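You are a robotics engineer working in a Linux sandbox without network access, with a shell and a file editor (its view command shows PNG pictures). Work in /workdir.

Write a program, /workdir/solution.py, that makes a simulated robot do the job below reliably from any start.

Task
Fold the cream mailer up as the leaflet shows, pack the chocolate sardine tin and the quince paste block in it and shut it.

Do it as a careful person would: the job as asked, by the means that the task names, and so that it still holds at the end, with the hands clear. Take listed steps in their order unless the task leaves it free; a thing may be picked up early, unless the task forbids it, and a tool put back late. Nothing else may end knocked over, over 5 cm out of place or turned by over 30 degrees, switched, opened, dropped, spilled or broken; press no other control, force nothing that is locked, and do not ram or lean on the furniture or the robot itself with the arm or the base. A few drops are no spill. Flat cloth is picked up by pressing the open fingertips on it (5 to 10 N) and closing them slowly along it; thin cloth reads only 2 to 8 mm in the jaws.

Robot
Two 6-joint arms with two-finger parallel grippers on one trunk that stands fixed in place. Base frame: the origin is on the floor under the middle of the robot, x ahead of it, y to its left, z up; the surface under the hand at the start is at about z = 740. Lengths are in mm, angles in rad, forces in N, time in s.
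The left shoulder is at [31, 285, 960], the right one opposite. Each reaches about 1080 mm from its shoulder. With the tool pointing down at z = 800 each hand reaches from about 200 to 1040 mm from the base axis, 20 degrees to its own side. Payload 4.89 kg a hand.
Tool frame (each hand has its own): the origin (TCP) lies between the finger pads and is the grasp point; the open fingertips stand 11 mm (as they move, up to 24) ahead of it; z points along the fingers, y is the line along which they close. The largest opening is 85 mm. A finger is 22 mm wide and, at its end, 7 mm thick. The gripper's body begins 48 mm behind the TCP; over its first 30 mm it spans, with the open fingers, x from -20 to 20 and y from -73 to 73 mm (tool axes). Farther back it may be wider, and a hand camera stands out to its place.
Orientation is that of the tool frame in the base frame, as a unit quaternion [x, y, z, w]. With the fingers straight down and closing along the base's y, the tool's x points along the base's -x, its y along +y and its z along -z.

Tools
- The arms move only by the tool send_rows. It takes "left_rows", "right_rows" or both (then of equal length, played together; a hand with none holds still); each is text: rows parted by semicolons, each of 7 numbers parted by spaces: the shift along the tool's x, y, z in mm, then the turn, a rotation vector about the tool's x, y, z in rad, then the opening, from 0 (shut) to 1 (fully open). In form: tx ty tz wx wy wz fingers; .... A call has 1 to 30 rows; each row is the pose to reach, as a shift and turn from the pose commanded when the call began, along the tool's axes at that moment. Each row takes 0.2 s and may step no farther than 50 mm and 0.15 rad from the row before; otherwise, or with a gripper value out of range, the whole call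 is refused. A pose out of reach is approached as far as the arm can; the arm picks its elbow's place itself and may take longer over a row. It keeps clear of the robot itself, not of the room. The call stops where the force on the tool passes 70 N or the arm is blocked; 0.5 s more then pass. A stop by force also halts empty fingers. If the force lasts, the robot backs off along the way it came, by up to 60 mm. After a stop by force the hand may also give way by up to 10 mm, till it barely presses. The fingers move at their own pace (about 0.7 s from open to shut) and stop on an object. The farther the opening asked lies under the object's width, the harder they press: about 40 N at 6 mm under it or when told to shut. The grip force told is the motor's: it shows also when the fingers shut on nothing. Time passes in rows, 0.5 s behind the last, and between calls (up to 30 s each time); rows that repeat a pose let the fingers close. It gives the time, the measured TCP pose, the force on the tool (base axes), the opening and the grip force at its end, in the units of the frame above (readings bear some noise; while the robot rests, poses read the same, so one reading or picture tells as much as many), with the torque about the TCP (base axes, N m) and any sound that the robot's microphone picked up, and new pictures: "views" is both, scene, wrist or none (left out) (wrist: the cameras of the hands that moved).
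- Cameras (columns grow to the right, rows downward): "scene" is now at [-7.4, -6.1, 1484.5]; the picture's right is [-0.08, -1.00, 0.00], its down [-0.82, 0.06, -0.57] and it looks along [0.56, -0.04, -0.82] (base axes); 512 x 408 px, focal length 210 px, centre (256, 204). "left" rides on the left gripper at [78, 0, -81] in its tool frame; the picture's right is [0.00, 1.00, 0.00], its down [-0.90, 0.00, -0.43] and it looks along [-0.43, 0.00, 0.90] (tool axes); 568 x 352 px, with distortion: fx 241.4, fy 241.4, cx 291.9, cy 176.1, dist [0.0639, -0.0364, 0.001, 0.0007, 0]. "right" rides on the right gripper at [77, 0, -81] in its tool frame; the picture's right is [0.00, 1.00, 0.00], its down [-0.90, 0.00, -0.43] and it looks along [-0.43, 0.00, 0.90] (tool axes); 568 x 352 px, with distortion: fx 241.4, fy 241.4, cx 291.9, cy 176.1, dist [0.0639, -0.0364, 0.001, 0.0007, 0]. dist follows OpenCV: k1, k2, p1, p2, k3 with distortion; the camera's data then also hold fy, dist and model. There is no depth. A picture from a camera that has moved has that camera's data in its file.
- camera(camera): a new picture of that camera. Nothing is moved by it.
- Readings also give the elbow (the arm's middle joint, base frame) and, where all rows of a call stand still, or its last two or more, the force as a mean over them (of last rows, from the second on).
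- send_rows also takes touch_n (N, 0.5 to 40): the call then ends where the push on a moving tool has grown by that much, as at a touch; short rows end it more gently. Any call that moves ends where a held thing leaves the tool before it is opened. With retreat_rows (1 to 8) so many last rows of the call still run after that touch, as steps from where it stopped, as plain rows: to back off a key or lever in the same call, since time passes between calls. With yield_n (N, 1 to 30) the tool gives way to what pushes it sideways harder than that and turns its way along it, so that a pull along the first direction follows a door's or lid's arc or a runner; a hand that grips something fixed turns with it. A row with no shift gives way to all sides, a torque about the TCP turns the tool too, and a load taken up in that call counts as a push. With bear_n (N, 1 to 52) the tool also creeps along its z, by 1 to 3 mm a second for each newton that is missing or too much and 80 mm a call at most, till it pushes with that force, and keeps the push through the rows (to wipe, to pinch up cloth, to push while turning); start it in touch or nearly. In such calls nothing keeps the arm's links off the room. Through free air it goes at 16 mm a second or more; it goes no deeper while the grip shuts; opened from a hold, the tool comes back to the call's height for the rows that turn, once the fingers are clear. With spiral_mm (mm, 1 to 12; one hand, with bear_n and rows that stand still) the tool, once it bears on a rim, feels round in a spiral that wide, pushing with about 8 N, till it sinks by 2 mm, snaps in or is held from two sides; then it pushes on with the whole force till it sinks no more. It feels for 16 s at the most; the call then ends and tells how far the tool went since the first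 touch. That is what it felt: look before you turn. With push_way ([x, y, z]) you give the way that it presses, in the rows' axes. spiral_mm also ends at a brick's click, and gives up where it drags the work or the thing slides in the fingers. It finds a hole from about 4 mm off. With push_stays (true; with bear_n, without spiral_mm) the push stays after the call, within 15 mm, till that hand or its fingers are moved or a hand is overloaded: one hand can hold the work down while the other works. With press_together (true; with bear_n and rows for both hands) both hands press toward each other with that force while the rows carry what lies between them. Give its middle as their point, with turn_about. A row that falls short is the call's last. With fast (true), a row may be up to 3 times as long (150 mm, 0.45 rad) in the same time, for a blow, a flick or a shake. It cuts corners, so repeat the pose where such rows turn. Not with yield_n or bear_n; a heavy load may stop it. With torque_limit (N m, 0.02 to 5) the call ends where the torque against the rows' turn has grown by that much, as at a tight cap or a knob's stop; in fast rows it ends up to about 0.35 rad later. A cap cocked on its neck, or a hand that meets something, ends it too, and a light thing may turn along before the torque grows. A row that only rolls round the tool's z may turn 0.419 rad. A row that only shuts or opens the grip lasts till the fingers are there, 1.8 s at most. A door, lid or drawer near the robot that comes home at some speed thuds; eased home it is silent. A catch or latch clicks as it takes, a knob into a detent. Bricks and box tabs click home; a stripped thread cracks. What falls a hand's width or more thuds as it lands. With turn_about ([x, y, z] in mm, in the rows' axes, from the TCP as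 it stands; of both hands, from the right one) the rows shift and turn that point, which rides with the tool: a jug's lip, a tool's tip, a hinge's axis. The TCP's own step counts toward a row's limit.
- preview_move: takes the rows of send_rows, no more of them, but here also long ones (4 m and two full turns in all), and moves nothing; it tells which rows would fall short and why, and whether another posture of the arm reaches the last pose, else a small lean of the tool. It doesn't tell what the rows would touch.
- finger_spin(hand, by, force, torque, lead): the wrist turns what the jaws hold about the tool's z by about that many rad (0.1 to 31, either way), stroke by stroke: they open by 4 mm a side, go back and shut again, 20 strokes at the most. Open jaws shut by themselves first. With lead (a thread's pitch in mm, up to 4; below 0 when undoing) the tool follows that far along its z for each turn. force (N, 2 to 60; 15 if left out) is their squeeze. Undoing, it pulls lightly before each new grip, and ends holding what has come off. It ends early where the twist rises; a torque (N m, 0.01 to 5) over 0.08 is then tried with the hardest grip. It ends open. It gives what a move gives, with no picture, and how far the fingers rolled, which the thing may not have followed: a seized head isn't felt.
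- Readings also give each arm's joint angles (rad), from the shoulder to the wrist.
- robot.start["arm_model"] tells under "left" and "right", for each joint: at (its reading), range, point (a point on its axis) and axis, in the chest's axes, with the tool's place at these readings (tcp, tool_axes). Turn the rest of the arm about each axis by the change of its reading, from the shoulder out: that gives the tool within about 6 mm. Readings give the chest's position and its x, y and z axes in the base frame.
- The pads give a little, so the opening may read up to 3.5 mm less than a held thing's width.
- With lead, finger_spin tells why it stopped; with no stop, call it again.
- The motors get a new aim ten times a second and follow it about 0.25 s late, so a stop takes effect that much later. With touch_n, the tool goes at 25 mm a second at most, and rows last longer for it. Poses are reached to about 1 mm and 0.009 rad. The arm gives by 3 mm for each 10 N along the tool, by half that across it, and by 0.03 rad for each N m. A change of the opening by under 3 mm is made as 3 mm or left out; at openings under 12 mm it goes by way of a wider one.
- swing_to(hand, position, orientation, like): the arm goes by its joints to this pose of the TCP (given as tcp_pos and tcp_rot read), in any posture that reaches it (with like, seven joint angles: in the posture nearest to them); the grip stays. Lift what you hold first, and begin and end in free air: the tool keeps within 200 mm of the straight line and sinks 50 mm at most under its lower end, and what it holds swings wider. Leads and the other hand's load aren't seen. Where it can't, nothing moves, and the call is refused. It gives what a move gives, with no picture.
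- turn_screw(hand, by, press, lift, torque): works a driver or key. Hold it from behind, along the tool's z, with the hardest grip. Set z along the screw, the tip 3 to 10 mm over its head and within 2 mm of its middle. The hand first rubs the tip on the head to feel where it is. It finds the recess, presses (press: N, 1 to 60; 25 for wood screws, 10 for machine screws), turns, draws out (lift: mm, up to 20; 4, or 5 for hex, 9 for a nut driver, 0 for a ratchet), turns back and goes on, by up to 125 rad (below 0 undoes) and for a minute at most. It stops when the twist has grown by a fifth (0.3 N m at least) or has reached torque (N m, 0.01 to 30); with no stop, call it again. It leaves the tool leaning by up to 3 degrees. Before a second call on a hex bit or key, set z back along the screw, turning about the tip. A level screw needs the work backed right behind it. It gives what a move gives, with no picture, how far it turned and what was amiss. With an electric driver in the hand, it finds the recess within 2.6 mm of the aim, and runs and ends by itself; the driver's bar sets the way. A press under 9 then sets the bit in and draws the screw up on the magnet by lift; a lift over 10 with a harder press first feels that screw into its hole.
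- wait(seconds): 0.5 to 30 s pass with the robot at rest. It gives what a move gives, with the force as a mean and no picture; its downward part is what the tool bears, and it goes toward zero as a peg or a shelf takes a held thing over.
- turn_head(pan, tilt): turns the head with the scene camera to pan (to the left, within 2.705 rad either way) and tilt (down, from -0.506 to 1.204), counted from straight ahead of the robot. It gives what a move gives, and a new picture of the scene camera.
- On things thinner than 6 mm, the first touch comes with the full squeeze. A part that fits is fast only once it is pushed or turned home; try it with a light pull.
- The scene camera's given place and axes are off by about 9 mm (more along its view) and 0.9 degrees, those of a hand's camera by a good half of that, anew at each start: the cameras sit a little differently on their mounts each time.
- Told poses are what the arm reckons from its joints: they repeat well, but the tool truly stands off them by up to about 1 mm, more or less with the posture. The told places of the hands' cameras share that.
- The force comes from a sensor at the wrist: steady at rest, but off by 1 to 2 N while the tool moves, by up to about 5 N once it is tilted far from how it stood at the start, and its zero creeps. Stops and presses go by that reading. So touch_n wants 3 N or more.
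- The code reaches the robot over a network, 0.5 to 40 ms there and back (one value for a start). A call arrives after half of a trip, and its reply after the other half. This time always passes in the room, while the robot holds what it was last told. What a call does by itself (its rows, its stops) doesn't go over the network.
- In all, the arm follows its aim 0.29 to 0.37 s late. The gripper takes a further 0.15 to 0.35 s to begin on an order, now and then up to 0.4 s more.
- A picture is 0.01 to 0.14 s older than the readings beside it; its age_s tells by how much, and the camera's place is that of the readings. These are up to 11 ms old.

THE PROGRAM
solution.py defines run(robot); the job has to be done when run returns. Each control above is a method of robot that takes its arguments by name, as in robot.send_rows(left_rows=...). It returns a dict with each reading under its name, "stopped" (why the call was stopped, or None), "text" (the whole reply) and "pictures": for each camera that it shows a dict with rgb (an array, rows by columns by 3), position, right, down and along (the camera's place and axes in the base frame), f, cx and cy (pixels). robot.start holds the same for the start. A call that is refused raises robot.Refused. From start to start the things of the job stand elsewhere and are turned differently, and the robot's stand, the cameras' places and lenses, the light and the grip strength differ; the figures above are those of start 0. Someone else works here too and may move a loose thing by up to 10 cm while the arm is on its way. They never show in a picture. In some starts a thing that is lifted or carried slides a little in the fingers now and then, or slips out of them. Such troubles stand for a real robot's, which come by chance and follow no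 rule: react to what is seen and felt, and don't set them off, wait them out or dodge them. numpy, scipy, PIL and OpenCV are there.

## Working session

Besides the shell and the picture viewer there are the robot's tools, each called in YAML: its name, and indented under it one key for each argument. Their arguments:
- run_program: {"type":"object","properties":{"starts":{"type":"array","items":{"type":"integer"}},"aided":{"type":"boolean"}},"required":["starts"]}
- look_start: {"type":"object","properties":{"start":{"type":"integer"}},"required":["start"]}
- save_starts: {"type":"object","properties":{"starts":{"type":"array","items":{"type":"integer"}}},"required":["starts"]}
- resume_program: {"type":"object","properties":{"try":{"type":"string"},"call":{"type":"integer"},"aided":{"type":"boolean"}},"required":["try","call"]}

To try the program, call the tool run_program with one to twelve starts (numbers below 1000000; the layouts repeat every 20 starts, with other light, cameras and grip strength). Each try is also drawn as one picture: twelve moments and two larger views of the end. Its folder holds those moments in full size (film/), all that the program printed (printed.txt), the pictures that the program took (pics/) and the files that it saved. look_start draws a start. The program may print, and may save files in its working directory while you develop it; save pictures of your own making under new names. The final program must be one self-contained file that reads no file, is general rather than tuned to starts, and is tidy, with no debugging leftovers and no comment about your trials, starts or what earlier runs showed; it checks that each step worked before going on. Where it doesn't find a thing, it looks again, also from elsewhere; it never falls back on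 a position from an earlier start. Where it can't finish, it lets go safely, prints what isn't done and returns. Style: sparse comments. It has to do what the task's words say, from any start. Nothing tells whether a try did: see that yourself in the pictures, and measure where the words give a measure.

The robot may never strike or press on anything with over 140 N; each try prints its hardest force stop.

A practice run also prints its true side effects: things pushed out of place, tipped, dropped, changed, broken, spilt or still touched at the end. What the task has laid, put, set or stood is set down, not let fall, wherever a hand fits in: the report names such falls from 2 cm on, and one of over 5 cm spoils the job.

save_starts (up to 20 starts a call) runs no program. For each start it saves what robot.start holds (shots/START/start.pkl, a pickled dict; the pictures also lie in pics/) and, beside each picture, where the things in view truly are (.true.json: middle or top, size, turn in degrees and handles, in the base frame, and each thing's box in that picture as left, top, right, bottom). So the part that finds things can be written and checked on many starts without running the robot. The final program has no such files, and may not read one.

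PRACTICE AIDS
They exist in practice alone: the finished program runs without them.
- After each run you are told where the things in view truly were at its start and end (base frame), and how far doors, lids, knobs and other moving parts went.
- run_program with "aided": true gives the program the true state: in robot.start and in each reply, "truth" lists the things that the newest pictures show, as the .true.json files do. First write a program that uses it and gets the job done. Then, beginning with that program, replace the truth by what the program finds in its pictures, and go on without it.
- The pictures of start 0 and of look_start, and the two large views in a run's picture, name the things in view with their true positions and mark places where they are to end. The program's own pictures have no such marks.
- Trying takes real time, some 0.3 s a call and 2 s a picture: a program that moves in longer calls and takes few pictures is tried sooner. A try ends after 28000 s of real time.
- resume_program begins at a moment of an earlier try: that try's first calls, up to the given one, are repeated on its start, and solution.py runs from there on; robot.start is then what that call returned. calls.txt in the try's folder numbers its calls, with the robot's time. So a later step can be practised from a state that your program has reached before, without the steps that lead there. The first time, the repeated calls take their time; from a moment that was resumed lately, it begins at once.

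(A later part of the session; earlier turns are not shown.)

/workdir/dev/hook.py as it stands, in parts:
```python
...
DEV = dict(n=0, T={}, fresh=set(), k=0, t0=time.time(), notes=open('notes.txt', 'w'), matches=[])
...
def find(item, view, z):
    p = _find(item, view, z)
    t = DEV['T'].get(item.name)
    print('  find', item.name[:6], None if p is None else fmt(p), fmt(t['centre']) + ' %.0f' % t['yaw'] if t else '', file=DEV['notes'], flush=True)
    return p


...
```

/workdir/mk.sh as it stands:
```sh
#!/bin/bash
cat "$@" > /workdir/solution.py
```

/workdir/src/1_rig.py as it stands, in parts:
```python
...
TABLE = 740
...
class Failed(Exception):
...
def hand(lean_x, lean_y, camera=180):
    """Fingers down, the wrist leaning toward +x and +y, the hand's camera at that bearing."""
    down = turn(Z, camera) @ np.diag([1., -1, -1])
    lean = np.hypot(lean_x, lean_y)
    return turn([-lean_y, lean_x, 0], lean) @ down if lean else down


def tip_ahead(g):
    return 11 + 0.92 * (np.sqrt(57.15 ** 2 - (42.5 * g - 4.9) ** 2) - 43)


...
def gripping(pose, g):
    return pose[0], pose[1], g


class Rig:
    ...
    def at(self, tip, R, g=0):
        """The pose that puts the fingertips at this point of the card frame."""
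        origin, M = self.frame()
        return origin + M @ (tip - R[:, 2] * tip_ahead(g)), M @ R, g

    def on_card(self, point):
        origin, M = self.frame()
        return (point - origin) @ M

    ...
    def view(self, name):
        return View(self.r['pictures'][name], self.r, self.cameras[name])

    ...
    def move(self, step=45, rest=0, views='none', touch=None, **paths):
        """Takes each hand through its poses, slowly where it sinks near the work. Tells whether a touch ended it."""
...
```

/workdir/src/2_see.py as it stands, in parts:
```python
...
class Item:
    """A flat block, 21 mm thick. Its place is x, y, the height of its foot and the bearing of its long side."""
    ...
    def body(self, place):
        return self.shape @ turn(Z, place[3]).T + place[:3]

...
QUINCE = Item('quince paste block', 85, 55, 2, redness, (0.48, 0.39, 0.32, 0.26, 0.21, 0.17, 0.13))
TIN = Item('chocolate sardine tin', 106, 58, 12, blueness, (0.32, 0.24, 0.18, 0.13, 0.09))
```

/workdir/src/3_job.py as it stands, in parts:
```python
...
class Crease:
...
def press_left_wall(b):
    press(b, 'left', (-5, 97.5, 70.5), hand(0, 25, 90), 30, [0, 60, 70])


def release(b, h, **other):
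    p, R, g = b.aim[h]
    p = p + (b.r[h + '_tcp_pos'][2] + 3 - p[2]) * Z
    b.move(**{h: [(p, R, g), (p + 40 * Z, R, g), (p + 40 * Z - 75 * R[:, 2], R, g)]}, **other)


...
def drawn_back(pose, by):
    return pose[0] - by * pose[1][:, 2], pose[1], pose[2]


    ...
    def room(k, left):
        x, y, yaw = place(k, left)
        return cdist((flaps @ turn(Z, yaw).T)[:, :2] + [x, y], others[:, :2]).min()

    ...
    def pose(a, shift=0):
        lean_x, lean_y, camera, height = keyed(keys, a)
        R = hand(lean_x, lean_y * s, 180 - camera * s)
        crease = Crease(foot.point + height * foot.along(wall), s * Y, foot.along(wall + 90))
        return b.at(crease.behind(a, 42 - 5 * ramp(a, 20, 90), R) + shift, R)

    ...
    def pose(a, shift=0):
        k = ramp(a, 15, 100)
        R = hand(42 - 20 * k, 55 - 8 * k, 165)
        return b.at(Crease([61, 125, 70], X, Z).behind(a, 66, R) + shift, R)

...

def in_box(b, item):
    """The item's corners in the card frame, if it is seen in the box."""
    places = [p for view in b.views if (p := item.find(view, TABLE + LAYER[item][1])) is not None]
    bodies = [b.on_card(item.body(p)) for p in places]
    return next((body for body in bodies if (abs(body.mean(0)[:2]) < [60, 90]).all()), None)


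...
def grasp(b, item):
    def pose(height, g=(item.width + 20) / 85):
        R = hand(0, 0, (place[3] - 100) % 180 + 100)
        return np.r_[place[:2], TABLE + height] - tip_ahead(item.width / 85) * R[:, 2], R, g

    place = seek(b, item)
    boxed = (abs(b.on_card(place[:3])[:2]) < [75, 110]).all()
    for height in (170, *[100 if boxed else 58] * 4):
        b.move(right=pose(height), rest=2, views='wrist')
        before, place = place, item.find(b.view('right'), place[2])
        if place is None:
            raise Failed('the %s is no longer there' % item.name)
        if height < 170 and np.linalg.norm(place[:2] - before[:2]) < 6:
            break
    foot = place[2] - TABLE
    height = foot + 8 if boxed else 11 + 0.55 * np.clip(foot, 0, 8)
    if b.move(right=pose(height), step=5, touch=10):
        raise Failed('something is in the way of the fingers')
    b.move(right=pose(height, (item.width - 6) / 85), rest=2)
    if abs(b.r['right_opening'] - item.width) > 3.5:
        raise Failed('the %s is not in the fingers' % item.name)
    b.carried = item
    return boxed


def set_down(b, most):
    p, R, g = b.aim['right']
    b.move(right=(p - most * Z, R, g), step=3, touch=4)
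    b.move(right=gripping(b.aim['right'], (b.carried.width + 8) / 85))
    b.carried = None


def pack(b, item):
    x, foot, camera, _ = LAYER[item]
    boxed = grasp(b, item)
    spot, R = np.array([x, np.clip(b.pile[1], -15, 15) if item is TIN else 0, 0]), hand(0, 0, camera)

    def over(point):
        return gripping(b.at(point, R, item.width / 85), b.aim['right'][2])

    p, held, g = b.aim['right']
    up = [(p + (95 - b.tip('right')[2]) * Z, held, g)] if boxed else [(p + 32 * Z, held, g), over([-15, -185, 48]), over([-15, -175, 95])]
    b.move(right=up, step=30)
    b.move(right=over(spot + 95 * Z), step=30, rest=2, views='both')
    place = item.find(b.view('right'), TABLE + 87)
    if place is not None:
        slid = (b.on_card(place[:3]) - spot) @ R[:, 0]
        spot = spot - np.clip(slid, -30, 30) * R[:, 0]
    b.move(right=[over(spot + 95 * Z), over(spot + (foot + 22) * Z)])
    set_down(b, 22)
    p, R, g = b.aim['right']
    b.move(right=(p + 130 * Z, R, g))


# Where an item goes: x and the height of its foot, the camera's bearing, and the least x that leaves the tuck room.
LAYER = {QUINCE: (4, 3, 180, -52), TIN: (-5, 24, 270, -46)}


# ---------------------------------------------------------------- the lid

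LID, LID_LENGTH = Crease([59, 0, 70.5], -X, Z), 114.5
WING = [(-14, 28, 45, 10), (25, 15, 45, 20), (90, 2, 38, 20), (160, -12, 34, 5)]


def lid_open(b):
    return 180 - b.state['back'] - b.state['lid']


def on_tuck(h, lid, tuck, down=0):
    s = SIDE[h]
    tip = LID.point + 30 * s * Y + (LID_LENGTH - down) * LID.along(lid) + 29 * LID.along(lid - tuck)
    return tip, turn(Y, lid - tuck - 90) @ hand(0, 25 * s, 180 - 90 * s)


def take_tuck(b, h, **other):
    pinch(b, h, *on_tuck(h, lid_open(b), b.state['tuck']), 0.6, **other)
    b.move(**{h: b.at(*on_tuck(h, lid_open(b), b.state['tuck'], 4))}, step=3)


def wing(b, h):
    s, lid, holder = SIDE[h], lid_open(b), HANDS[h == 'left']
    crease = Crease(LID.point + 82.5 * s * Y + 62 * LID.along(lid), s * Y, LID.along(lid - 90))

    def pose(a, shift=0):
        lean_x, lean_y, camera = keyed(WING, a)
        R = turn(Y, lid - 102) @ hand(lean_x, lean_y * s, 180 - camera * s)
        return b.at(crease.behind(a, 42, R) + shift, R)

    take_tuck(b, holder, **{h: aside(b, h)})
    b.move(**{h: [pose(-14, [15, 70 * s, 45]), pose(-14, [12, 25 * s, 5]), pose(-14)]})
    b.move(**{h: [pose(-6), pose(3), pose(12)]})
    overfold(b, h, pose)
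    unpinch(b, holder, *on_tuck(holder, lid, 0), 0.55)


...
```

run_program:
  starts: [1018,46,50312,77713,123405,900015]

```text
start 1018: the program ran to its end; ended at 605 s after 232 calls; force stops 0; side effects: none; picture: runs/064_start1018/film.png
truly, at the start (base frame, mm): cream mailer middle [386.0, 123.0, 741.0], turned -115.0 degrees; chocolate sardine tin middle [487.0, -319.0, 758.0], turned -155.0 degrees; cream mailer inside top [389.0, 121.0, 743.0], turned -115.0 degrees; quince paste block middle [441.0, -237.0, 758.0], turned -148.0 degrees; order board middle [464.0, -278.0, 744.0], turned -151.0 degrees; leaflet middle [811.0, 121.0, 873.0], turned -88.0 degrees; cream mailer right lid wing middle [508.0, -54.0, 741.0], turned to 0.0 degrees (shut 90.0, open 0.0); cream mailer left back ear middle [519.0, 189.0, 741.0], turned to 0.0 degrees (shut 90.0, open 0.0); cream mailer left lid wing middle [600.0, 141.0, 741.0], turned to 0.0 degrees (shut 90.0, open 0.0); cream mailer left inner wall middle [472.0, 307.0, 741.0], turned to 0.0 degrees (shut 90.0, open 0.0); cream mailer left wall top middle [456.0, 273.0, 741.0], turned to 0.0 degrees (shut 90.0, open 0.0); cream mailer left outer wall middle [440.0, 239.0, 741.0], turned to -0.0 degrees (shut 90.0, open 0.0); cream mailer tuck flap middle [633.0, 6.0, 741.0], turned to -0.0 degrees (shut 90.0, open 0.0); cream mailer lid middle [554.0, 44.0, 741.0], turned to -0.0 degrees (shut 90.0, open 0.0); cream mailer back wall middle [471.0, 83.0, 741.0], turned to -0.0 degrees (shut 90.0, open 0.0); cream mailer right back ear middle [420.0, -22.0, 741.0], turned to 0.0 degrees (shut 90.0, open 0.0)
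truly, at the end (base frame, mm): cream mailer right wall top middle [335.0, 33.0, 810.0], turned to 93.4 degrees (shut 90.0, open 0.0); cream mailer left wall top middle [339.0, 213.0, 810.0], turned to 93.8 degrees (shut 90.0, open 0.0); cream mailer right lid wing middle [336.0, 42.0, 782.0], turned to 92.5 degrees (shut 90.0, open 0.0); cream mailer left lid wing middle [340.0, 204.0, 783.0], turned to 93.1 degrees (shut 90.0, open 0.0); cream mailer right outer wall middle [335.0, 30.0, 776.0], turned to 89.6 degrees (shut 90.0, open 0.0); cream mailer left outer wall middle [339.0, 217.0, 776.0], turned to 89.6 degrees (shut 90.0, open 0.0); cream mailer right inner wall middle [335.0, 37.0, 776.0], turned to 86.0 degrees (shut 90.0, open 0.0); cream mailer left inner wall middle [339.0, 210.0, 776.0], turned to 85.6 degrees (shut 90.0, open 0.0); cream mailer lid middle [337.0, 123.0, 808.0], turned to 91.2 degrees (shut 90.0, open 0.0); cream mailer front wall middle [278.0, 124.0, 776.0], turned to 89.3 degrees (shut 90.0, open 0.0); cream mailer tuck flap middle [281.0, 124.0, 775.0], turned to 88.4 degrees (shut 90.0, open 0.0); cream mailer back wall middle [395.0, 122.0, 776.0], turned to 91.1 degrees (shut 90.0, open 0.0); order board middle [464.0, -278.0, 744.0], turned -151.0 degrees
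truly, parts that move: cream mailer right lid wing turns from 90 (shut) to 0 (open) degrees: 0 at the start, 0 to 159.1 on the way, 92.5 at the end; cream mailer left back ear turns from 90 (shut) to 0 (open) degrees: 0 at the start, -72 to 152.7 on the way, 89.5 at the end; cream mailer left lid wing turns from 90 (shut) to 0 (open) degrees: 0 at the start, 0 to 160 on the way, 93.1 at the end; cream mailer left inner wall turns from 90 (shut) to 0 (open) degrees: 0 at the start, 0 to 104.1 on the way, 85.6 at the end; cream mailer left wall top turns from 90 (shut) to 0 (open) degrees: 0 at the start, 0 to 99.2 on the way, 93.8 at the end; cream mailer left outer wall turns from 90 (shut) to 0 (open) degrees: -0 at the start, -0 to 90.4 on the way, 89.6 at the end; cream mailer tuck flap turns from 90 (shut) to 0 (open) degrees: -0 at the start, -0.6 to 113.6 on the way, 88.4 at the end; cream mailer lid turns from 90 (shut) to 0 (open) degrees: -0 at the start, -69.3 to 91.2 on the way, 91.2 at the end
L1 #3 11s survey [385 123 -25] edge 232/0.0 m[0.74] 
real 1316

start 46: the program ran to its end; ended at 593 s after 223 calls; force stops 0; side effects: none; picture: runs/064_start46/film.png
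truly, at the start (base frame, mm): cream mailer middle [435.0, 224.0, 741.0], turned -100.0 degrees; chocolate sardine tin middle [487.0, -194.0, 758.0], turned 34.0 degrees; cream mailer inside top [439.0, 223.0, 743.0], turned -100.0 degrees; quince paste block middle [545.0, -268.0, 758.0], turned 41.0 degrees; cream mailer back wall middle [527.0, 207.0, 741.0], turned to -0.0 degrees (shut 90.0, open 0.0); cream mailer left back ear middle [547.0, 322.0, 741.0], turned to 0.0 degrees (shut 90.0, open 0.0); cream mailer lid middle [618.0, 191.0, 741.0], turned to -0.0 degrees (shut 90.0, open 0.0); cream mailer left lid wing middle [637.0, 297.0, 741.0], turned to 0.0 degrees (shut 90.0, open 0.0); cream mailer left outer wall middle [458.0, 350.0, 741.0], turned to -0.0 degrees (shut 90.0, open 0.0); cream mailer left wall top middle [465.0, 387.0, 741.0], turned to 0.0 degrees (shut 90.0, open 0.0); cream mailer right back ear middle [505.0, 93.0, 741.0], turned to 0.0 degrees (shut 90.0, open 0.0); cream mailer right lid wing middle [599.0, 85.0, 741.0], turned to 0.0 degrees (shut 90.0, open 0.0); cream mailer left inner wall middle [471.0, 423.0, 741.0], turned to 0.0 degrees (shut 90.0, open 0.0); cream mailer tuck flap middle [705.0, 175.0, 741.0], turned to -0.0 degrees (shut 90.0, open 0.0); cream mailer front wall middle [343.0, 240.0, 741.0], turned to 0.0 degrees (shut 90.0, open 0.0); cream mailer left front ear middle [365.0, 354.0, 741.0], turned to -0.0 degrees (shut 90.0, open 0.0)
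truly, at the end (base frame, mm): cream mailer left wall top middle [387.0, 313.0, 810.0], turned to 94.3 degrees (shut 90.0, open 0.0); cream mailer right wall top middle [387.0, 132.0, 810.0], turned to 93.6 degrees (shut 90.0, open 0.0); cream mailer left lid wing middle [388.0, 303.0, 783.0], turned to 94.1 degrees (shut 90.0, open 0.0); cream mailer right lid wing middle [388.0, 142.0, 782.0], turned to 93.0 degrees (shut 90.0, open 0.0); cream mailer left outer wall middle [387.0, 316.0, 776.0], turned to 89.6 degrees (shut 90.0, open 0.0); cream mailer right outer wall middle [387.0, 129.0, 776.0], turned to 89.6 degrees (shut 90.0, open 0.0); cream mailer left inner wall middle [387.0, 309.0, 776.0], turned to 85.1 degrees (shut 90.0, open 0.0); cream mailer right inner wall middle [387.0, 136.0, 776.0], turned to 85.7 degrees (shut 90.0, open 0.0); cream mailer lid middle [387.0, 223.0, 808.0], turned to 91.2 degrees (shut 90.0, open 0.0); cream mailer front wall middle [328.0, 222.0, 776.0], turned to 89.3 degrees (shut 90.0, open 0.0); cream mailer tuck flap middle [331.0, 223.0, 775.0], turned to 88.4 degrees (shut 90.0, open 0.0); cream mailer back wall middle [445.0, 223.0, 776.0], turned to 91.1 degrees (shut 90.0, open 0.0)
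truly, parts that move: cream mailer back wall turns from 90 (shut) to 0 (open) degrees: -0 at the start, -0 to 159.8 on the way, 91.1 at the end; cream mailer left back ear turns from 90 (shut) to 0 (open) degrees: 0 at the start, -73.5 to 152.2 on the way, 89.5 at the end; cream mailer lid turns from 90 (shut) to 0 (open) degrees: -0 at the start, -69.8 to 91.2 on the way, 91.2 at the end; cream mailer left lid wing turns from 90 (shut) to 0 (open) degrees: 0 at the start, 0 to 161.8 on the way, 94.1 at the end; cream mailer left outer wall turns from 90 (shut) to 0 (open) degrees: -0 at the start, -0 to 90.4 on the way, 89.6 at the end; cream mailer left wall top turns from 90 (shut) to 0 (open) degrees: 0 at the start, 0 to 99.2 on the way, 94.3 at the end; cream mailer right back ear turns from 90 (shut) to 0 (open) degrees: 0 at the start, -73.5 to 156 on the way, 89.5 at the end; cream mailer right lid wing turns from 90 (shut) to 0 (open) degrees: 0 at the start, 0 to 159.8 on the way, 93 at the end
L1 #3 11s survey [435 223 -10] edge 282/0.0 m[0.76] 
real 1247

start 50312: the program ran to its end; ended at 579 s after 227 calls; force stops 0; side effects: none; picture: runs/064_start50312/film.png
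truly, at the start (base frame, mm): cream mailer middle [451.0, 231.0, 741.0], turned -126.0 degrees; chocolate sardine tin middle [509.0, -100.0, 758.0], turned -54.0 degrees; cream mailer inside top [455.0, 229.0, 743.0], turned -126.0 degrees; quince paste block middle [437.0, -161.0, 758.0], turned -47.0 degrees; cream mailer left outer wall middle [528.0, 334.0, 741.0], turned to -0.0 degrees (shut 90.0, open 0.0); cream mailer left wall top middle [550.0, 365.0, 741.0], turned to 0.0 degrees (shut 90.0, open 0.0); cream mailer left inner wall middle [572.0, 395.0, 741.0], turned to 0.0 degrees (shut 90.0, open 0.0); cream mailer left front ear middle [447.0, 380.0, 741.0], turned to -0.0 degrees (shut 90.0, open 0.0); cream mailer left back ear middle [595.0, 270.0, 741.0], turned to 0.0 degrees (shut 90.0, open 0.0); cream mailer front wall middle [377.0, 287.0, 741.0], turned to 0.0 degrees (shut 90.0, open 0.0); cream mailer back wall middle [527.0, 176.0, 741.0], turned to -0.0 degrees (shut 90.0, open 0.0); order board middle [473.0, -131.0, 744.0], turned -50.0 degrees; cream mailer left lid wing middle [665.0, 208.0, 741.0], turned to 0.0 degrees (shut 90.0, open 0.0); cream mailer lid middle [601.0, 121.0, 741.0], turned to -0.0 degrees (shut 90.0, open 0.0); cream mailer right front ear middle [308.0, 193.0, 741.0], turned to -0.0 degrees (shut 90.0, open 0.0); cream mailer tuck flap middle [671.0, 69.0, 741.0], turned to -0.0 degrees (shut 90.0, open 0.0)
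truly, at the end (base frame, mm): cream mailer left wall top middle [387.0, 331.0, 810.0], turned to 94.2 degrees (shut 90.0, open 0.0); cream mailer right wall top middle [381.0, 151.0, 810.0], turned to 92.9 degrees (shut 90.0, open 0.0); cream mailer left lid wing middle [388.0, 321.0, 783.0], turned to 93.4 degrees (shut 90.0, open 0.0); cream mailer right lid wing middle [382.0, 160.0, 782.0], turned to 91.9 degrees (shut 90.0, open 0.0); cream mailer left outer wall middle [387.0, 334.0, 776.0], turned to 89.6 degrees (shut 90.0, open 0.0); cream mailer right outer wall middle [381.0, 148.0, 776.0], turned to 89.6 degrees (shut 90.0, open 0.0); cream mailer left inner wall middle [387.0, 327.0, 776.0], turned to 85.1 degrees (shut 90.0, open 0.0); cream mailer right inner wall middle [381.0, 155.0, 776.0], turned to 86.5 degrees (shut 90.0, open 0.0); cream mailer lid middle [384.0, 241.0, 808.0], turned to 91.4 degrees (shut 90.0, open 0.0); cream mailer front wall middle [325.0, 243.0, 776.0], turned to 89.5 degrees (shut 90.0, open 0.0); cream mailer tuck flap middle [328.0, 243.0, 775.0], turned to 88.2 degrees (shut 90.0, open 0.0); cream mailer back wall middle [442.0, 239.0, 776.0], turned to 90.9 degrees (shut 90.0, open 0.0); order board middle [473.0, -131.0, 744.0], turned -50.0 degrees
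truly, parts that move: cream mailer left outer wall turns from 90 (shut) to 0 (open) degrees: -0 at the start, -0 to 90.4 on the way, 89.6 at the end; cream mailer left wall top turns from 90 (shut) to 0 (open) degrees: 0 at the start, 0 to 99.3 on the way, 94.2 at the end; cream mailer left inner wall turns from 90 (shut) to 0 (open) degrees: 0 at the start, 0 to 102.2 on the way, 85.1 at the end; cream mailer left front ear turns from 90 (shut) to 0 (open) degrees: -0 at the start, -9.3 to 158.1 on the way, 89.5 at the end; cream mailer left back ear turns from 90 (shut) to 0 (open) degrees: 0 at the start, -73.9 to 152.8 on the way, 89.5 at the end; cream mailer front wall turns from 90 (shut) to 0 (open) degrees: 0 at the start, 0 to 139.5 on the way, 89.5 at the end; cream mailer back wall turns from 90 (shut) to 0 (open) degrees: -0 at the start, -0 to 159.9 on the way, 90.9 at the end; cream mailer left lid wing turns from 90 (shut) to 0 (open) degrees: 0 at the start, 0 to 160.8 on the way, 93.4 at the end
L1 #3 11s survey [451 231 -36] edge 284/-0.5 m[0.77] 
real 1254

start 77713: the program ran to its end; ended at 575 s after 230 calls; force stops 0; side effects: none; picture: runs/064_start77713/film.png
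truly, at the start (base frame, mm): cream mailer middle [391.0, 104.0, 741.0], turned -90.0 degrees; chocolate sardine tin middle [390.0, -251.0, 758.0], turned -11.0 degrees; cream mailer inside top [395.0, 104.0, 743.0], turned -90.0 degrees; quince paste block middle [380.0, -344.0, 758.0], turned -4.0 degrees; order board middle [385.0, -297.0, 744.0], turned -7.0 degrees; cream mailer left lid wing middle [577.0, 211.0, 741.0], turned to 0.0 degrees (shut 90.0, open 0.0); cream mailer lid middle [576.0, 104.0, 741.0], turned to -0.0 degrees (shut 90.0, open 0.0); cream mailer left back ear middle [484.0, 220.0, 741.0], turned to 0.0 degrees (shut 90.0, open 0.0); cream mailer back wall middle [485.0, 104.0, 741.0], turned to -0.0 degrees (shut 90.0, open 0.0); cream mailer right inner wall middle [390.0, -99.0, 741.0], turned to 0.0 degrees (shut 90.0, open 0.0); cream mailer tuck flap middle [665.0, 103.0, 741.0], turned to -0.0 degrees (shut 90.0, open 0.0); cream mailer left outer wall middle [391.0, 232.0, 741.0], turned to -0.0 degrees (shut 90.0, open 0.0); cream mailer right wall top middle [390.0, -62.0, 741.0], turned to 0.0 degrees (shut 90.0, open 0.0); leaflet middle [811.0, 83.0, 873.0], turned -91.0 degrees; cream mailer right lid wing middle [576.0, -4.0, 741.0], turned to 0.0 degrees (shut 90.0, open 0.0); cream mailer left wall top middle [392.0, 270.0, 741.0], turned to 0.0 degrees (shut 90.0, open 0.0)
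truly, at the end (base frame, mm): cream mailer right wall top middle [340.0, 10.0, 810.0], turned to 94.0 degrees (shut 90.0, open 0.0); cream mailer left wall top middle [339.0, 191.0, 810.0], turned to 93.6 degrees (shut 90.0, open 0.0); cream mailer right lid wing middle [341.0, 20.0, 783.0], turned to 94.2 degrees (shut 90.0, open 0.0); cream mailer left lid wing middle [340.0, 181.0, 783.0], turned to 93.8 degrees (shut 90.0, open 0.0); cream mailer right outer wall middle [340.0, 7.0, 776.0], turned to 89.6 degrees (shut 90.0, open 0.0); cream mailer left outer wall middle [339.0, 194.0, 776.0], turned to 89.6 degrees (shut 90.0, open 0.0); cream mailer right inner wall middle [340.0, 14.0, 776.0], turned to 85.4 degrees (shut 90.0, open 0.0); cream mailer lid middle [340.0, 100.0, 808.0], turned to 91.3 degrees (shut 90.0, open 0.0); cream mailer left inner wall middle [339.0, 187.0, 776.0], turned to 85.8 degrees (shut 90.0, open 0.0); cream mailer front wall middle [280.0, 100.0, 776.0], turned to 89.4 degrees (shut 90.0, open 0.0); cream mailer tuck flap middle [283.0, 100.0, 775.0], turned to 88.3 degrees (shut 90.0, open 0.0); cream mailer back wall middle [398.0, 101.0, 776.0], turned to 91.0 degrees (shut 90.0, open 0.0); order board middle [385.0, -297.0, 744.0], turned -7.0 degrees
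truly, parts that move: cream mailer left lid wing turns from 90 (shut) to 0 (open) degrees: 0 at the start, 0 to 161.3 on the way, 93.8 at the end; cream mailer lid turns from 90 (shut) to 0 (open) degrees: -0 at the start, -69.4 to 91.3 on the way, 91.3 at the end; cream mailer left back ear turns from 90 (shut) to 0 (open) degrees: 0 at the start, -72 to 152.4 on the way, 89.5 at the end; cream mailer back wall turns from 90 (shut) to 0 (open) degrees: -0 at the start, -0 to 159.3 on the way, 91 at the end; cream mailer right inner wall turns from 90 (shut) to 0 (open) degrees: 0 at the start, 0 to 105.7 on the way, 85.4 at the end; cream mailer tuck flap turns from 90 (shut) to 0 (open) degrees: -0 at the start, -0.2 to 114.7 on the way, 88.3 at the end; cream mailer left outer wall turns from 90 (shut) to 0 (open) degrees: -0 at the start, -0 to 90.4 on the way, 89.6 at the end; cream mailer right wall top turns from 90 (shut) to 0 (open) degrees: 0 at the start, 0 to 99.5 on the way, 94 at the end
L1 #3 11s survey [391 104 -0] edge 234/0.0 m[0.77] 
real 1190

start 123405: the program ran to its end; ended at 595 s after 227 calls; force stops 0; side effects: none; picture: runs/064_start123405/film.png
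truly, at the start (base frame, mm): cream mailer middle [371.0, 122.0, 741.0], turned -75.0 degrees; chocolate sardine tin middle [461.0, -312.0, 758.0], turned 158.0 degrees; cream mailer inside top [375.0, 123.0, 743.0], turned -75.0 degrees; quince paste block middle [490.0, -223.0, 758.0], turned 165.0 degrees; leaflet middle [811.0, 147.0, 873.0], turned -88.0 degrees; order board middle [476.0, -267.0, 744.0], turned 162.0 degrees; cream mailer tuck flap middle [636.0, 192.0, 741.0], turned to -0.0 degrees (shut 90.0, open 0.0); cream mailer lid middle [551.0, 170.0, 741.0], turned to -0.0 degrees (shut 90.0, open 0.0); cream mailer left lid wing middle [523.0, 274.0, 741.0], turned to 0.0 degrees (shut 90.0, open 0.0); cream mailer right lid wing middle [578.0, 66.0, 741.0], turned to 0.0 degrees (shut 90.0, open 0.0); cream mailer back wall middle [462.0, 146.0, 741.0], turned to -0.0 degrees (shut 90.0, open 0.0); cream mailer right inner wall middle [424.0, -74.0, 741.0], turned to 0.0 degrees (shut 90.0, open 0.0); cream mailer left back ear middle [431.0, 258.0, 741.0], turned to 0.0 degrees (shut 90.0, open 0.0); cream mailer right back ear middle [490.0, 33.0, 741.0], turned to 0.0 degrees (shut 90.0, open 0.0); cream mailer right wall top middle [414.0, -38.0, 741.0], turned to 0.0 degrees (shut 90.0, open 0.0); cream mailer right outer wall middle [404.0, -2.0, 741.0], turned to -0.0 degrees (shut 90.0, open 0.0)
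truly, at the end (base frame, mm): cream mailer right wall top middle [338.0, 41.0, 810.0], turned to 93.2 degrees (shut 90.0, open 0.0); cream mailer left wall top middle [335.0, 221.0, 810.0], turned to 93.8 degrees (shut 90.0, open 0.0); cream mailer right lid wing middle [339.0, 51.0, 783.0], turned to 93.4 degrees (shut 90.0, open 0.0); cream mailer left lid wing middle [337.0, 212.0, 783.0], turned to 92.5 degrees (shut 90.0, open 0.0); cream mailer right outer wall middle [338.0, 38.0, 776.0], turned to 89.6 degrees (shut 90.0, open 0.0); cream mailer left outer wall middle [335.0, 225.0, 776.0], turned to 89.6 degrees (shut 90.0, open 0.0); cream mailer right inner wall middle [338.0, 45.0, 776.0], turned to 86.2 degrees (shut 90.0, open 0.0); cream mailer lid middle [337.0, 131.0, 808.0], turned to 91.2 degrees (shut 90.0, open 0.0); cream mailer left inner wall middle [335.0, 217.0, 776.0], turned to 85.6 degrees (shut 90.0, open 0.0); cream mailer front wall middle [277.0, 130.0, 776.0], turned to 89.3 degrees (shut 90.0, open 0.0); cream mailer tuck flap middle [280.0, 130.0, 775.0], turned to 88.4 degrees (shut 90.0, open 0.0); cream mailer back wall middle [395.0, 132.0, 776.0], turned to 91.1 degrees (shut 90.0, open 0.0); order board middle [476.0, -267.0, 744.0], turned 162.0 degrees
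truly, parts that move: cream mailer tuck flap turns from 90 (shut) to 0 (open) degrees: -0 at the start, -0.2 to 113.9 on the way, 88.4 at the end; cream mailer lid turns from 90 (shut) to 0 (open) degrees: -0 at the start, -69.7 to 91.2 on the way, 91.2 at the end; cream mailer left lid wing turns from 90 (shut) to 0 (open) degrees: 0 at the start, 0 to 159 on the way, 92.5 at the end; cream mailer right lid wing turns from 90 (shut) to 0 (open) degrees: 0 at the start, 0 to 160.4 on the way, 93.4 at the end; cream mailer back wall turns from 90 (shut) to 0 (open) degrees: -0 at the start, -0 to 159.6 on the way, 91.1 at the end; cream mailer right inner wall turns from 90 (shut) to 0 (open) degrees: 0 at the start, 0 to 104.9 on the way, 86.2 at the end; cream mailer left back ear turns from 90 (shut) to 0 (open) degrees: 0 at the start, -72.8 to 153.3 on the way, 89.5 at the end; cream mailer right back ear turns from 90 (shut) to 0 (open) degrees: 0 at the start, -72.8 to 156.5 on the way, 89.5 at the end
L1 #3 11s survey [371 123 15] edge 232/0.0 m[0.77] 
real 1240

start 900015: the program ran to its end; ended at 594 s after 227 calls; force stops 0; side effects: none; picture: runs/064_start900015/film.png
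truly, at the start (base frame, mm): cream mailer middle [502.0, 290.0, 741.0], turned -102.0 degrees; chocolate sardine tin middle [590.0, -180.0, 758.0], turned 130.0 degrees; cream mailer inside top [506.0, 290.0, 743.0], turned -102.0 degrees; quince paste block middle [658.0, -115.0, 758.0], turned 137.0 degrees; order board middle [624.0, -147.0, 744.0], turned 134.0 degrees; cream mailer back wall middle [594.0, 270.0, 741.0], turned to -0.0 degrees (shut 90.0, open 0.0); cream mailer left outer wall middle [530.0, 415.0, 741.0], turned to -0.0 degrees (shut 90.0, open 0.0); cream mailer front wall middle [411.0, 310.0, 741.0], turned to 0.0 degrees (shut 90.0, open 0.0); cream mailer left back ear middle [617.0, 384.0, 741.0], turned to 0.0 degrees (shut 90.0, open 0.0); cream mailer left front ear middle [437.0, 424.0, 741.0], turned to -0.0 degrees (shut 90.0, open 0.0); cream mailer left wall top middle [538.0, 452.0, 741.0], turned to 0.0 degrees (shut 90.0, open 0.0); cream mailer right outer wall middle [475.0, 165.0, 741.0], turned to -0.0 degrees (shut 90.0, open 0.0); cream mailer right back ear middle [567.0, 157.0, 741.0], turned to 0.0 degrees (shut 90.0, open 0.0); cream mailer lid middle [683.0, 251.0, 741.0], turned to -0.0 degrees (shut 90.0, open 0.0); cream mailer right front ear middle [387.0, 197.0, 741.0], turned to -0.0 degrees (shut 90.0, open 0.0); cream mailer left inner wall middle [546.0, 489.0, 741.0], turned to 0.0 degrees (shut 90.0, open 0.0)
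truly, at the end (base frame, mm): cream mailer right wall top middle [443.0, 197.0, 810.0], turned to 91.9 degrees (shut 90.0, open 0.0); cream mailer left wall top middle [447.0, 377.0, 810.0], turned to 93.8 degrees (shut 90.0, open 0.0); cream mailer right lid wing middle [444.0, 207.0, 782.0], turned to 93.1 degrees (shut 90.0, open 0.0); cream mailer left lid wing middle [448.0, 368.0, 783.0], turned to 92.7 degrees (shut 90.0, open 0.0); cream mailer right outer wall middle [443.0, 194.0, 776.0], turned to 89.6 degrees (shut 90.0, open 0.0); cream mailer left outer wall middle [447.0, 381.0, 776.0], turned to 89.6 degrees (shut 90.0, open 0.0); cream mailer right inner wall middle [443.0, 201.0, 776.0], turned to 87.5 degrees (shut 90.0, open 0.0); cream mailer lid middle [445.0, 287.0, 808.0], turned to 91.4 degrees (shut 90.0, open 0.0); cream mailer left inner wall middle [447.0, 374.0, 776.0], turned to 85.6 degrees (shut 90.0, open 0.0); cream mailer front wall middle [385.0, 289.0, 776.0], turned to 89.5 degrees (shut 90.0, open 0.0); cream mailer tuck flap middle [388.0, 288.0, 775.0], turned to 88.2 degrees (shut 90.0, open 0.0); cream mailer back wall middle [503.0, 286.0, 776.0], turned to 90.9 degrees (shut 90.0, open 0.0)
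truly, parts that move: cream mailer back wall turns from 90 (shut) to 0 (open) degrees: -0 at the start, -0 to 159.3 on the way, 90.9 at the end; cream mailer left outer wall turns from 90 (shut) to 0 (open) degrees: -0 at the start, -0 to 90.4 on the way, 89.6 at the end; cream mailer front wall turns from 90 (shut) to 0 (open) degrees: 0 at the start, 0 to 139.1 on the way, 89.5 at the end; cream mailer left back ear turns from 90 (shut) to 0 (open) degrees: 0 at the start, -72 to 151.1 on the way, 89.5 at the end; cream mailer left front ear turns from 90 (shut) to 0 (open) degrees: -0 at the start, -8.6 to 159.7 on the way, 89.5 at the end; cream mailer left wall top turns from 90 (shut) to 0 (open) degrees: 0 at the start, 0 to 99.5 on the way, 93.8 at the end; cream mailer right outer wall turns from 90 (shut) to 0 (open) degrees: -0 at the start, -0 to 90.4 on the way, 89.6 at the end; cream mailer right back ear turns from 90 (shut) to 0 (open) degrees: 0 at the start, -72 to 157.6 on the way, 89.5 at the end
L1 #3 11s survey [503 290 -12] edge 334/-0.5 m[0.76] 
real 1322
```

```bash
cd /workdir; cp solution.py dev/sol_064.py; ./mk.sh src/*.py; cp solution.py dev/final_candidate1.py; grep -h "find" runs/064_start46/notes.txt; grep -h "^L" runs/064_start46/notes.txt
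```

```text
  find quince None 
  find quince None 
  find quince [545.0 -268.1 744.9 40.7] 
  find quince [543.7 -268.2 746.6 41.2] 
  find quince [543.9 -268.2 746.6 41.3] 
  find quince [395.4 223.5 826.5 179.8] 
  find quince [394.6 219.9 737.3 179.7] 
  find quince [393.5 227.9 737.1 179.2] 
  find chocol None 
  find chocol None 
  find chocol [488.3 -194.7 746.3 34.3] 
  find chocol [487.0 -193.7 747.0 34.3] 
  find chocol [487.6 -192.9 746.9 34.6] 
  find chocol [385.4 222.2 828.0 90.0] 
  find chocol [384.6 207.8 756.5 89.4] 
  find chocol [384.6 225.8 755.6 90.0] 
L1 #3 11s survey [435 223 -10] edge 282/0.0 m[0.76] 
L2 #11 32s lay-card-at m[0.77] 
L3 #28 70s fold-front-wall m[0.76] front=82
L4 #50 131s fold-back-wall m[0.74] back=86 lid=-37 lbe=-41 rbe=-40
L5 #65 181s fold-right-ears m[0.74] front=71 back=82 rfe=90 rbe=91
L6 #81 234s fold-left-ears m[0.73] front=82 back=72 lfe=94 lbe=89
L7 #97 282s set-walls-upright m[0.73] back=92 lid=-16 lo=13 ro=14
L8 #122 337s roll-left-wall m[0.72] 
L9 #149 395s roll-right-wall m[0.70] 
L10 #161 431s pack-quince-paste m[0.70] 
L11 #173 460s pack-chocolate-sardine m[0.68] 
L12 #183 486s fold-right-wing m[0.68] rwing=94
L13 #193 514s fold-left-wing m[0.68] lwing=95
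L14 #205 544s fold-tuck m[0.68] tuck=61
L15 #223 593s shut-lid m[0.63] lid=91 tuck=88
```

View /workdir/runs/064_start46/film.png

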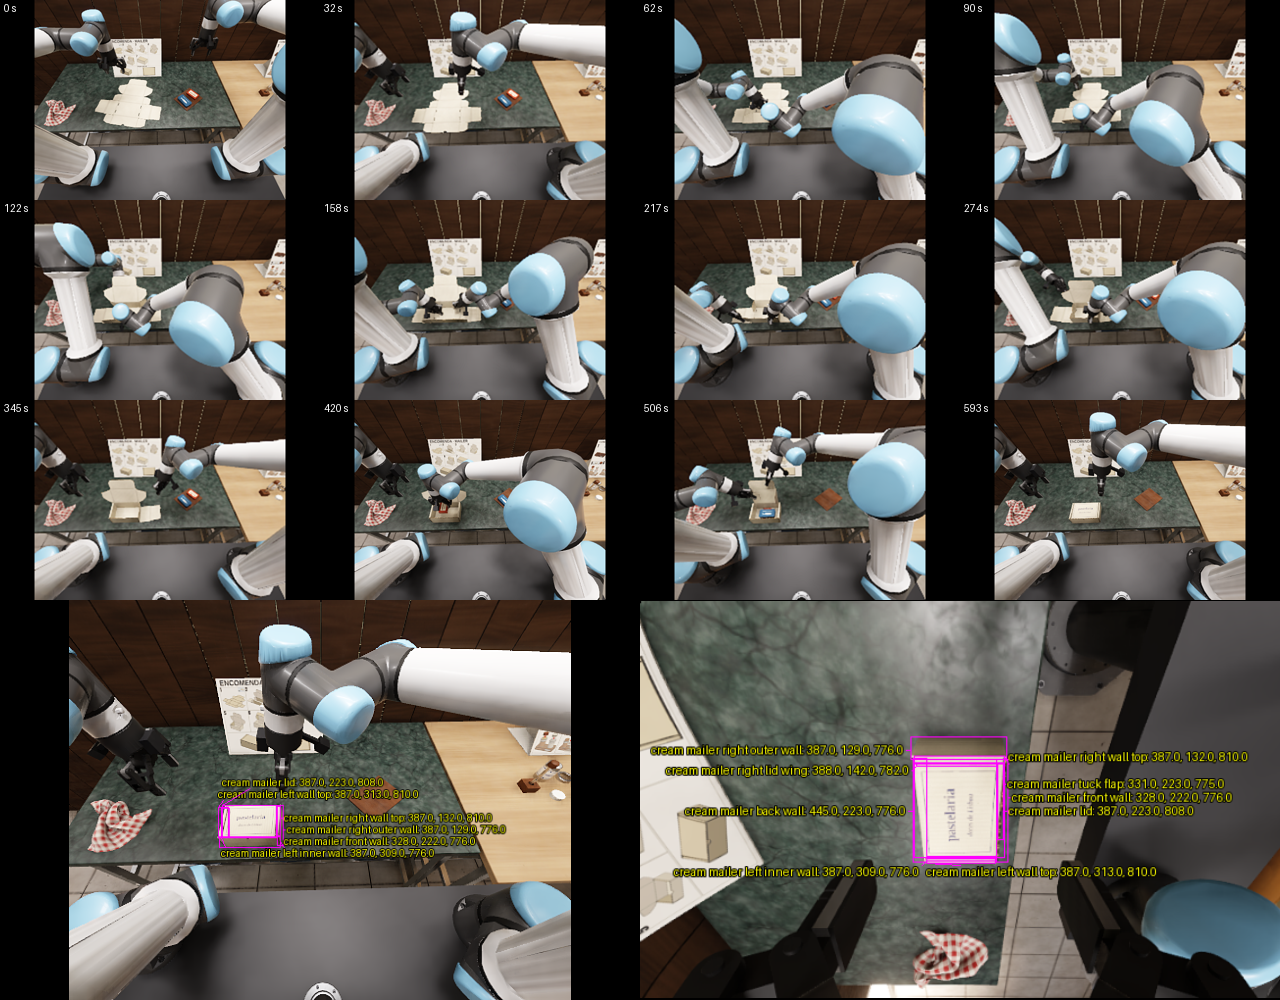

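```bash
cd /workdir && python3 - <<'E'
s=open('src/3_job.py').read()
old=s[s.index("    b.move(right=pose(height, (item.width - 6) / 85), rest=2)"):s.index("def set_down")]
new='''    b.carried = item
    carry(b, pose(height, (item.width - 6) / 85), rest=2)
    return boxed


def carry(b, poses, **options):
    b.move(right=poses, **options)
    if abs(b.r['right_opening'] - b.carried.width) > 3.5:
        raise Failed('the %s is not in the fingers' % b.carried.name)


'''
s=s.replace(old,new)
s=s.replace('''    b.move(right=up, step=30)
    b.move(right=over(spot + 95 * Z), step=30, rest=2, views='both')
''','''    carry(b, up, step=30)
    carry(b, over(spot + 95 * Z), step=30, rest=2, views='wrist')
''')
s=s.replace('''    b.move(right=[over(spot + 95 * Z), over(spot + (foot + 22) * Z)])
''','''    carry(b, [over(spot + 95 * Z), over(spot + (foot + 22) * Z)])
''')
open('src/3_job.py','w').write(s)
E
grep -h -E "pack:|grasp:" runs/06[14]*/notes.txt | awk '{print $3, $7}' | sort | uniq -c | head -40
cat > dev/trouble.py <<'E'

# scripted faults: (item, attempt) -> fault
_find2, _carry, _pack = Item.find, carry, pack
NOW = dict(fault=None, finds=0, carries=0)


def pack(b, item):
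    NOW.update(fault=FAULTS.get((item.name[0], b.attempt)), finds=0, carries=0)
    print('pack', item.name[:6], b.attempt, NOW['fault'], '#%d' % DEV['n'])
    _pack(b, item)


def find2(item, view, z):
    p = _find2(item, view, z)
    f = NOW['fault']
    if f and f[0] == 'moved' and p is not None:
        NOW['finds'] += 1
        if NOW['finds'] in f[1]:
            p = p + [*f[2], 0, 0]
    return p


def carry(b, poses, **options):
    f = NOW['fault']
    NOW['carries'] += 1
    if f and f[0] == 'slip' and NOW['carries'] == 2:
        g = b.aim['right'][2]
        drop = gripping(b.at(np.array(f[1], float), hand(0, 0, f[2]), b.carried.width / 85), g)
        b.move(right=(poses if f[1][2] > 80 else poses[:1]) + [drop], step=30)
        b.move(right=gripping(drop, (b.carried.width + 8) / 85))
        b.move(right=drop)
        NOW['fault'] = None
        raise Failed('scripted slip')
    _carry(b, poses, **options)


Item.find = find2
E
cat > dev/res.py <<'E'
RESUME = ('/workdir/runs/064_start46/look_09.pkl', 8, None)
FAULTS = {('q', 0): ('moved', (1,), (70, -70)), ('c', 0): ('slip', (-20, -200, 48), 200), ('c', 1): ('slip', (-22, -25, 95), 240)}
E
./mk.sh src/*.py dev/res.py dev/hook.py dev/trouble.py
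```

```text
     14 grasp:1033 w75
     10 grasp:1033 w78
      2 grasp:1033 w79
      2 grasp:1033 w80
      6 grasp:1039 w74
      6 grasp:1039 w75
     10 grasp:1039 w78
      2 grasp:1039 w80
      7 grasp:1041 w75
      5 grasp:1041 w78
      1 grasp:1041 w79
      1 grasp:1041 w80
      7 grasp:1043 w55
      7 grasp:1043 w58
      3 grasp:1047 w74
      3 grasp:1047 w75
      5 grasp:1047 w78
      1 grasp:1047 w80
      6 grasp:1049 w55
      6 grasp:1049 w58
      7 pack:1067 w55
      9 pack:1067 w58
      7 pack:1068 w55
      7 pack:1068 w58
     13 pack:1073 w55
     13 pack:1073 w58
      6 pack:1074 w55
      6 pack:1074 w58
      2 pack:1076 w63
      5 pack:1076 w64
      6 pack:1076 w66
      1 pack:1076 w67
      6 pack:1079 w55
      6 pack:1079 w58
      6 pack:1082 w64
      6 pack:1082 w66
```

resume_program:
  try: "064_start46"
  call: 149
  aided: true

```text
start 46: the program ran to its end; ended at 587 s after 76 calls; force stops 0; side effects: parcel tin was dropped, not set down; chocolate sardine tin was let fall 6 cm into its place; picture: runs/065_start46/film.png
truly, at the start (base frame, mm): cream mailer middle [435.0, 224.0, 741.0], turned -100.0 degrees; chocolate sardine tin middle [487.0, -194.0, 758.0], turned 34.0 degrees; cream mailer inside top [439.0, 223.0, 743.0], turned -100.0 degrees; quince paste block middle [545.0, -268.0, 758.0], turned 41.0 degrees; cream mailer back wall middle [527.0, 207.0, 741.0], turned to -0.0 degrees (shut 90.0, open 0.0); cream mailer left back ear middle [547.0, 322.0, 741.0], turned to 0.0 degrees (shut 90.0, open 0.0); cream mailer lid middle [618.0, 191.0, 741.0], turned to -0.0 degrees (shut 90.0, open 0.0); cream mailer left lid wing middle [637.0, 297.0, 741.0], turned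 to 0.0 degrees (shut 90.0, open 0.0); cream mailer left outer wall middle [458.0, 350.0, 741.0], turned to -0.0 degrees (shut 90.0, open 0.0); cream mailer left wall top middle [465.0, 387.0, 741.0], turned to 0.0 degrees (shut 90.0, open 0.0); cream mailer right back ear middle [505.0, 93.0, 741.0], turned to 0.0 degrees (shut 90.0, open 0.0); cream mailer right lid wing middle [599.0, 85.0, 741.0], turned to 0.0 degrees (shut 90.0, open 0.0); cream mailer left inner wall middle [471.0, 423.0, 741.0], turned to 0.0 degrees (shut 90.0, open 0.0); cream mailer tuck flap middle [705.0, 175.0, 741.0], turned to -0.0 degrees (shut 90.0, open 0.0); cream mailer front wall middle [343.0, 240.0, 741.0], turned to 0.0 degrees (shut 90.0, open 0.0); cream mailer left front ear middle [365.0, 354.0, 741.0], turned to -0.0 degrees (shut 90.0, open 0.0)
truly, at the end (base frame, mm): cream mailer middle [400.0, 225.0, 741.0], turned -89.0 degrees; chocolate sardine tin middle [372.0, 193.0, 772.0], turned 91.0 degrees; cream mailer inside top [404.0, 225.0, 743.0], turned -89.0 degrees; quince paste block middle [385.0, 229.0, 753.0], turned 0.0 degrees; cream mailer tuck flap middle [498.0, 228.0, 950.0], turned to -0.0 degrees (shut 90.0, open 0.0); cream mailer right lid wing middle [477.0, 119.0, 866.0], turned to -0.0 degrees (shut 90.0, open 0.0); cream mailer left lid wing middle [471.0, 335.0, 866.0], turned to 1.3 degrees (shut 90.0, open 0.0); cream mailer right wall top middle [402.0, 135.0, 810.0], turned to 92.6 degrees (shut 90.0, open 0.0); cream mailer left wall top middle [397.0, 315.0, 810.0], turned to 94.2 degrees (shut 90.0, open 0.0); cream mailer lid middle [474.0, 227.0, 866.0], turned to -16.4 degrees (shut 90.0, open 0.0); cream mailer right outer wall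 middle [402.0, 132.0, 776.0], turned to 89.6 degrees (shut 90.0, open 0.0); cream mailer left outer wall middle [397.0, 319.0, 776.0], turned to 89.6 degrees (shut 90.0, open 0.0); cream mailer right inner wall middle [402.0, 139.0, 776.0], turned to 87.0 degrees (shut 90.0, open 0.0); cream mailer left inner wall middle [398.0, 312.0, 776.0], turned to 85.2 degrees (shut 90.0, open 0.0); cream mailer left front ear middle [365.0, 314.0, 775.0], turned to 89.5 degrees (shut 90.0, open 0.0); cream mailer right back ear middle [434.0, 136.0, 774.0], turned to 89.5 degrees (shut 90.0, open 0.0)
truly, parts that move: cream mailer back wall turns from 90 (shut) to 0 (open) degrees: -0 at the start, -0 to 159.8 on the way, 90.4 at the end; cream mailer left back ear turns from 90 (shut) to 0 (open) degrees: 0 at the start, -73.5 to 152.2 on the way, 89.5 at the end; cream mailer lid turns from 90 (shut) to 0 (open) degrees: -0 at the start, -69.8 to 41.2 on the way, -16.4 at the end; cream mailer left lid wing turns from 90 (shut) to 0 (open) degrees: 0 at the start, 0 to 10.2 on the way, 1.3 at the end; cream mailer left outer wall turns from 90 (shut) to 0 (open) degrees: -0 at the start, -0 to 90.4 on the way, 89.6 at the end; cream mailer left wall top turns from 90 (shut) to 0 (open) degrees: 0 at the start, 0 to 99.2 on the way, 94.2 at the end; cream mailer right back ear turns from 90 (shut) to 0 (open) degrees: 0 at the start, -73.5 to 156 on the way, 89.5 at the end; cream mailer right lid wing turns from 90 (shut) to 0 (open) degrees: 0 at the start, 0 to 0 on the way, -0 at the end
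pack quince 0 ('moved', (1,), (70, -70)) #149
L1 #161 426s pack-quince-paste m[0.70]  err[-1.6 0.1 -0.1]
pack chocol 0 ('slip', (-20, -200, 48), 200) #161
#169 failed: scripted slip
pack chocol 1 ('slip', (-22, -25, 95), 240) #175
#183 failed: scripted slip
L3 #189 491s pack-chocolate-sardine m[0.67]  err[-2.0 -0.0 0.0]
pack chocol 2 None #189
#195 failed: the chocolate sardine tin is not in the fingers
L4 #201 523s pack-chocolate-sardine m[0.67]  err[-1.1 0.1 0.3]
pack chocol 3 None #201
#207 failed: the chocolate sardine tin is not in the fingers
L5 #213 555s pack-chocolate-sardine m[0.68]  err[-1.2 -0.2 -0.1]
pack chocol 4 None #213
#219 failed: the chocolate sardine tin is not in the fingers
L6 #225 587s pack-chocolate-sardine m[0.68]  err[-1.2 0.1 0.1]
#225 failed: it did not work in five goes
Not done: pack the chocolate sardine tin; fold the right wing; fold the left wing; fold the tuck; shut the lid. (it did not work in five goes)
real 1018
```

```bash
cd /workdir && python3 - <<'E'
s=open('src/3_job.py').read()
old=s[s.index("def in_box(b, item):"):s.index("# ---------------------------------------------------------------- the lid")]
new='''# Where an item goes: x and the height of its foot, the camera's bearing, and the least x that leaves the tuck room.
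LAYER = {QUINCE: (4, 3, 180, -52), TIN: (-5, 24, 270, -48)}


def in_box(b, place):
    return (abs(b.on_card(place[:3])[:2]) < [60, 90]).all()


def seen_inside(b, item):
    places = (item.find(view, TABLE + LAYER[item][1]) for view in b.views)
    return next((place for place in places if place is not None and in_box(b, place)), None)


def packed(b, item):
    place = seen_inside(b, item)
    if place is None:
        return False
    b.pile, body = b.on_card(place[:3]), b.on_card(item.body(place))
    return body[:, 0].min() > LAYER[item][3] and abs(body[:, 1]).max() < 80


def seek(b, item):
    for x, y in ((0, -340), (0, -60), (50, -560), (220, -340)):
        with contextlib.suppress(Failed):
            b.move(right=b.at([x, y, 290], hand(0, 0), 1), rest=2, views='wrist')
            place = item.find(b.view('right'), TABLE + 6)
            if place is not None:
                return place
    raise Failed('the %s is not to be seen' % item.name)


def grasp(b, item, place):
    def pose(height, g=(item.width + 20) / 85):
        R = hand(0, 0, (place[3] - 100) % 180 + 100)
        return np.r_[place[:2], TABLE + height] - tip_ahead(item.width / 85) * R[:, 2], R, g

    for height in (170, 58, 58, 58, 58):
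        b.move(right=pose(height), rest=2, views='wrist')
        before, place = place, item.find(b.view('right'), place[2])
        if place is None:
            raise Failed('the %s is no longer there' % item.name)
        if height < 170 and np.linalg.norm(place[:2] - before[:2]) < 6:
            break
    height = 11 + 0.55 * np.clip(place[2] - TABLE, 0, 8)
    if b.move(right=pose(height), step=5, touch=10):
        raise Failed('something is in the way of the fingers')
    b.carried = item
    carry(b, pose(height, (item.width - 6) / 85), rest=2)


def carry(b, poses, **options):
    b.move(right=poses, **options)
    if abs(b.r['right_opening'] - b.carried.width) > 3.5:
        raise Failed('the %s is not in the fingers' % b.carried.name)


def set_down(b, most):
    p, R, g = b.aim['right']
    b.move(right=(p - most * Z, R, g), step=3, touch=4)
    b.move(right=gripping(b.aim['right'], (b.carried.width + 8) / 85))
    b.carried = None


def put_in(b, item):
    x, foot, camera, _ = LAYER[item]
    spot, R = np.array([x, np.clip(b.pile[1], -15, 15) if item is TIN else 0, 0]), hand(0, 0, camera)
    p, held, g = b.aim['right']

    def over(point):
        return gripping(b.at(point, R, item.width / 85), g)

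    carry(b, [(p + 32 * Z, held, g), over([-15, -185, 48]), over([-15, -175, 95])], step=30)
    carry(b, over(spot + 95 * Z), step=30, rest=2, views='wrist')
    place = item.find(b.view('right'), TABLE + 87)
    if place is not None:
        slid = (b.on_card(place[:3]) - spot) @ R[:, 0]
        spot = spot - np.clip(slid, -30, 30) * R[:, 0]
    carry(b, [over(spot + 95 * Z), over(spot + (foot + 22) * Z)])
    set_down(b, 22)
    b.move(right=drawn_back(b.aim['right'], 130))


def drag(b, item, middle):
    """Slides an item that lies amiss in the box to its place, with the fingertips on its top."""
    x, y = np.clip(middle[:2], [-30, -40], [10, 15])
    R = hand(0, -12)
    b.move(right=[b.at([x, y, z], R) for z in (200, 95)])
    if not b.move(right=b.at([x, y, 18], R), step=5, touch=4):
        raise Failed('the %s is no longer there' % item.name)
    tip = b.tip('right') - 2 * Z
    press_left_wall(b)
    b.move(right=[b.at(tip, R), b.at(tip + [LAYER[item][0] - middle[0], -middle[1], 0], R)], step=3, rest=1)
    release(b, 'right')
    release(b, 'left')


def pack(b, item):
    place = seen_inside(b, item)
    if place is None:
        place = seek(b, item)
    if in_box(b, place):
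        drag(b, item, b.on_card(place[:3]))
    else:
        grasp(b, item, place)
        put_in(b, item)


'''
s=s.replace(old,new)
open('src/3_job.py','w').write(s)
E
cat > dev/res.py <<'E'
RESUME = ('/workdir/runs/064_start46/look_09.pkl', 8, 10)
FAULTS = {('q', 0): ('slip', (0, -55, 95), 180), ('c', 0): ('slip', (-22, -25, 95), 250)}
E
./mk.sh src/*.py dev/res.py dev/hook.py dev/trouble.py
```

```text
(no output)
```

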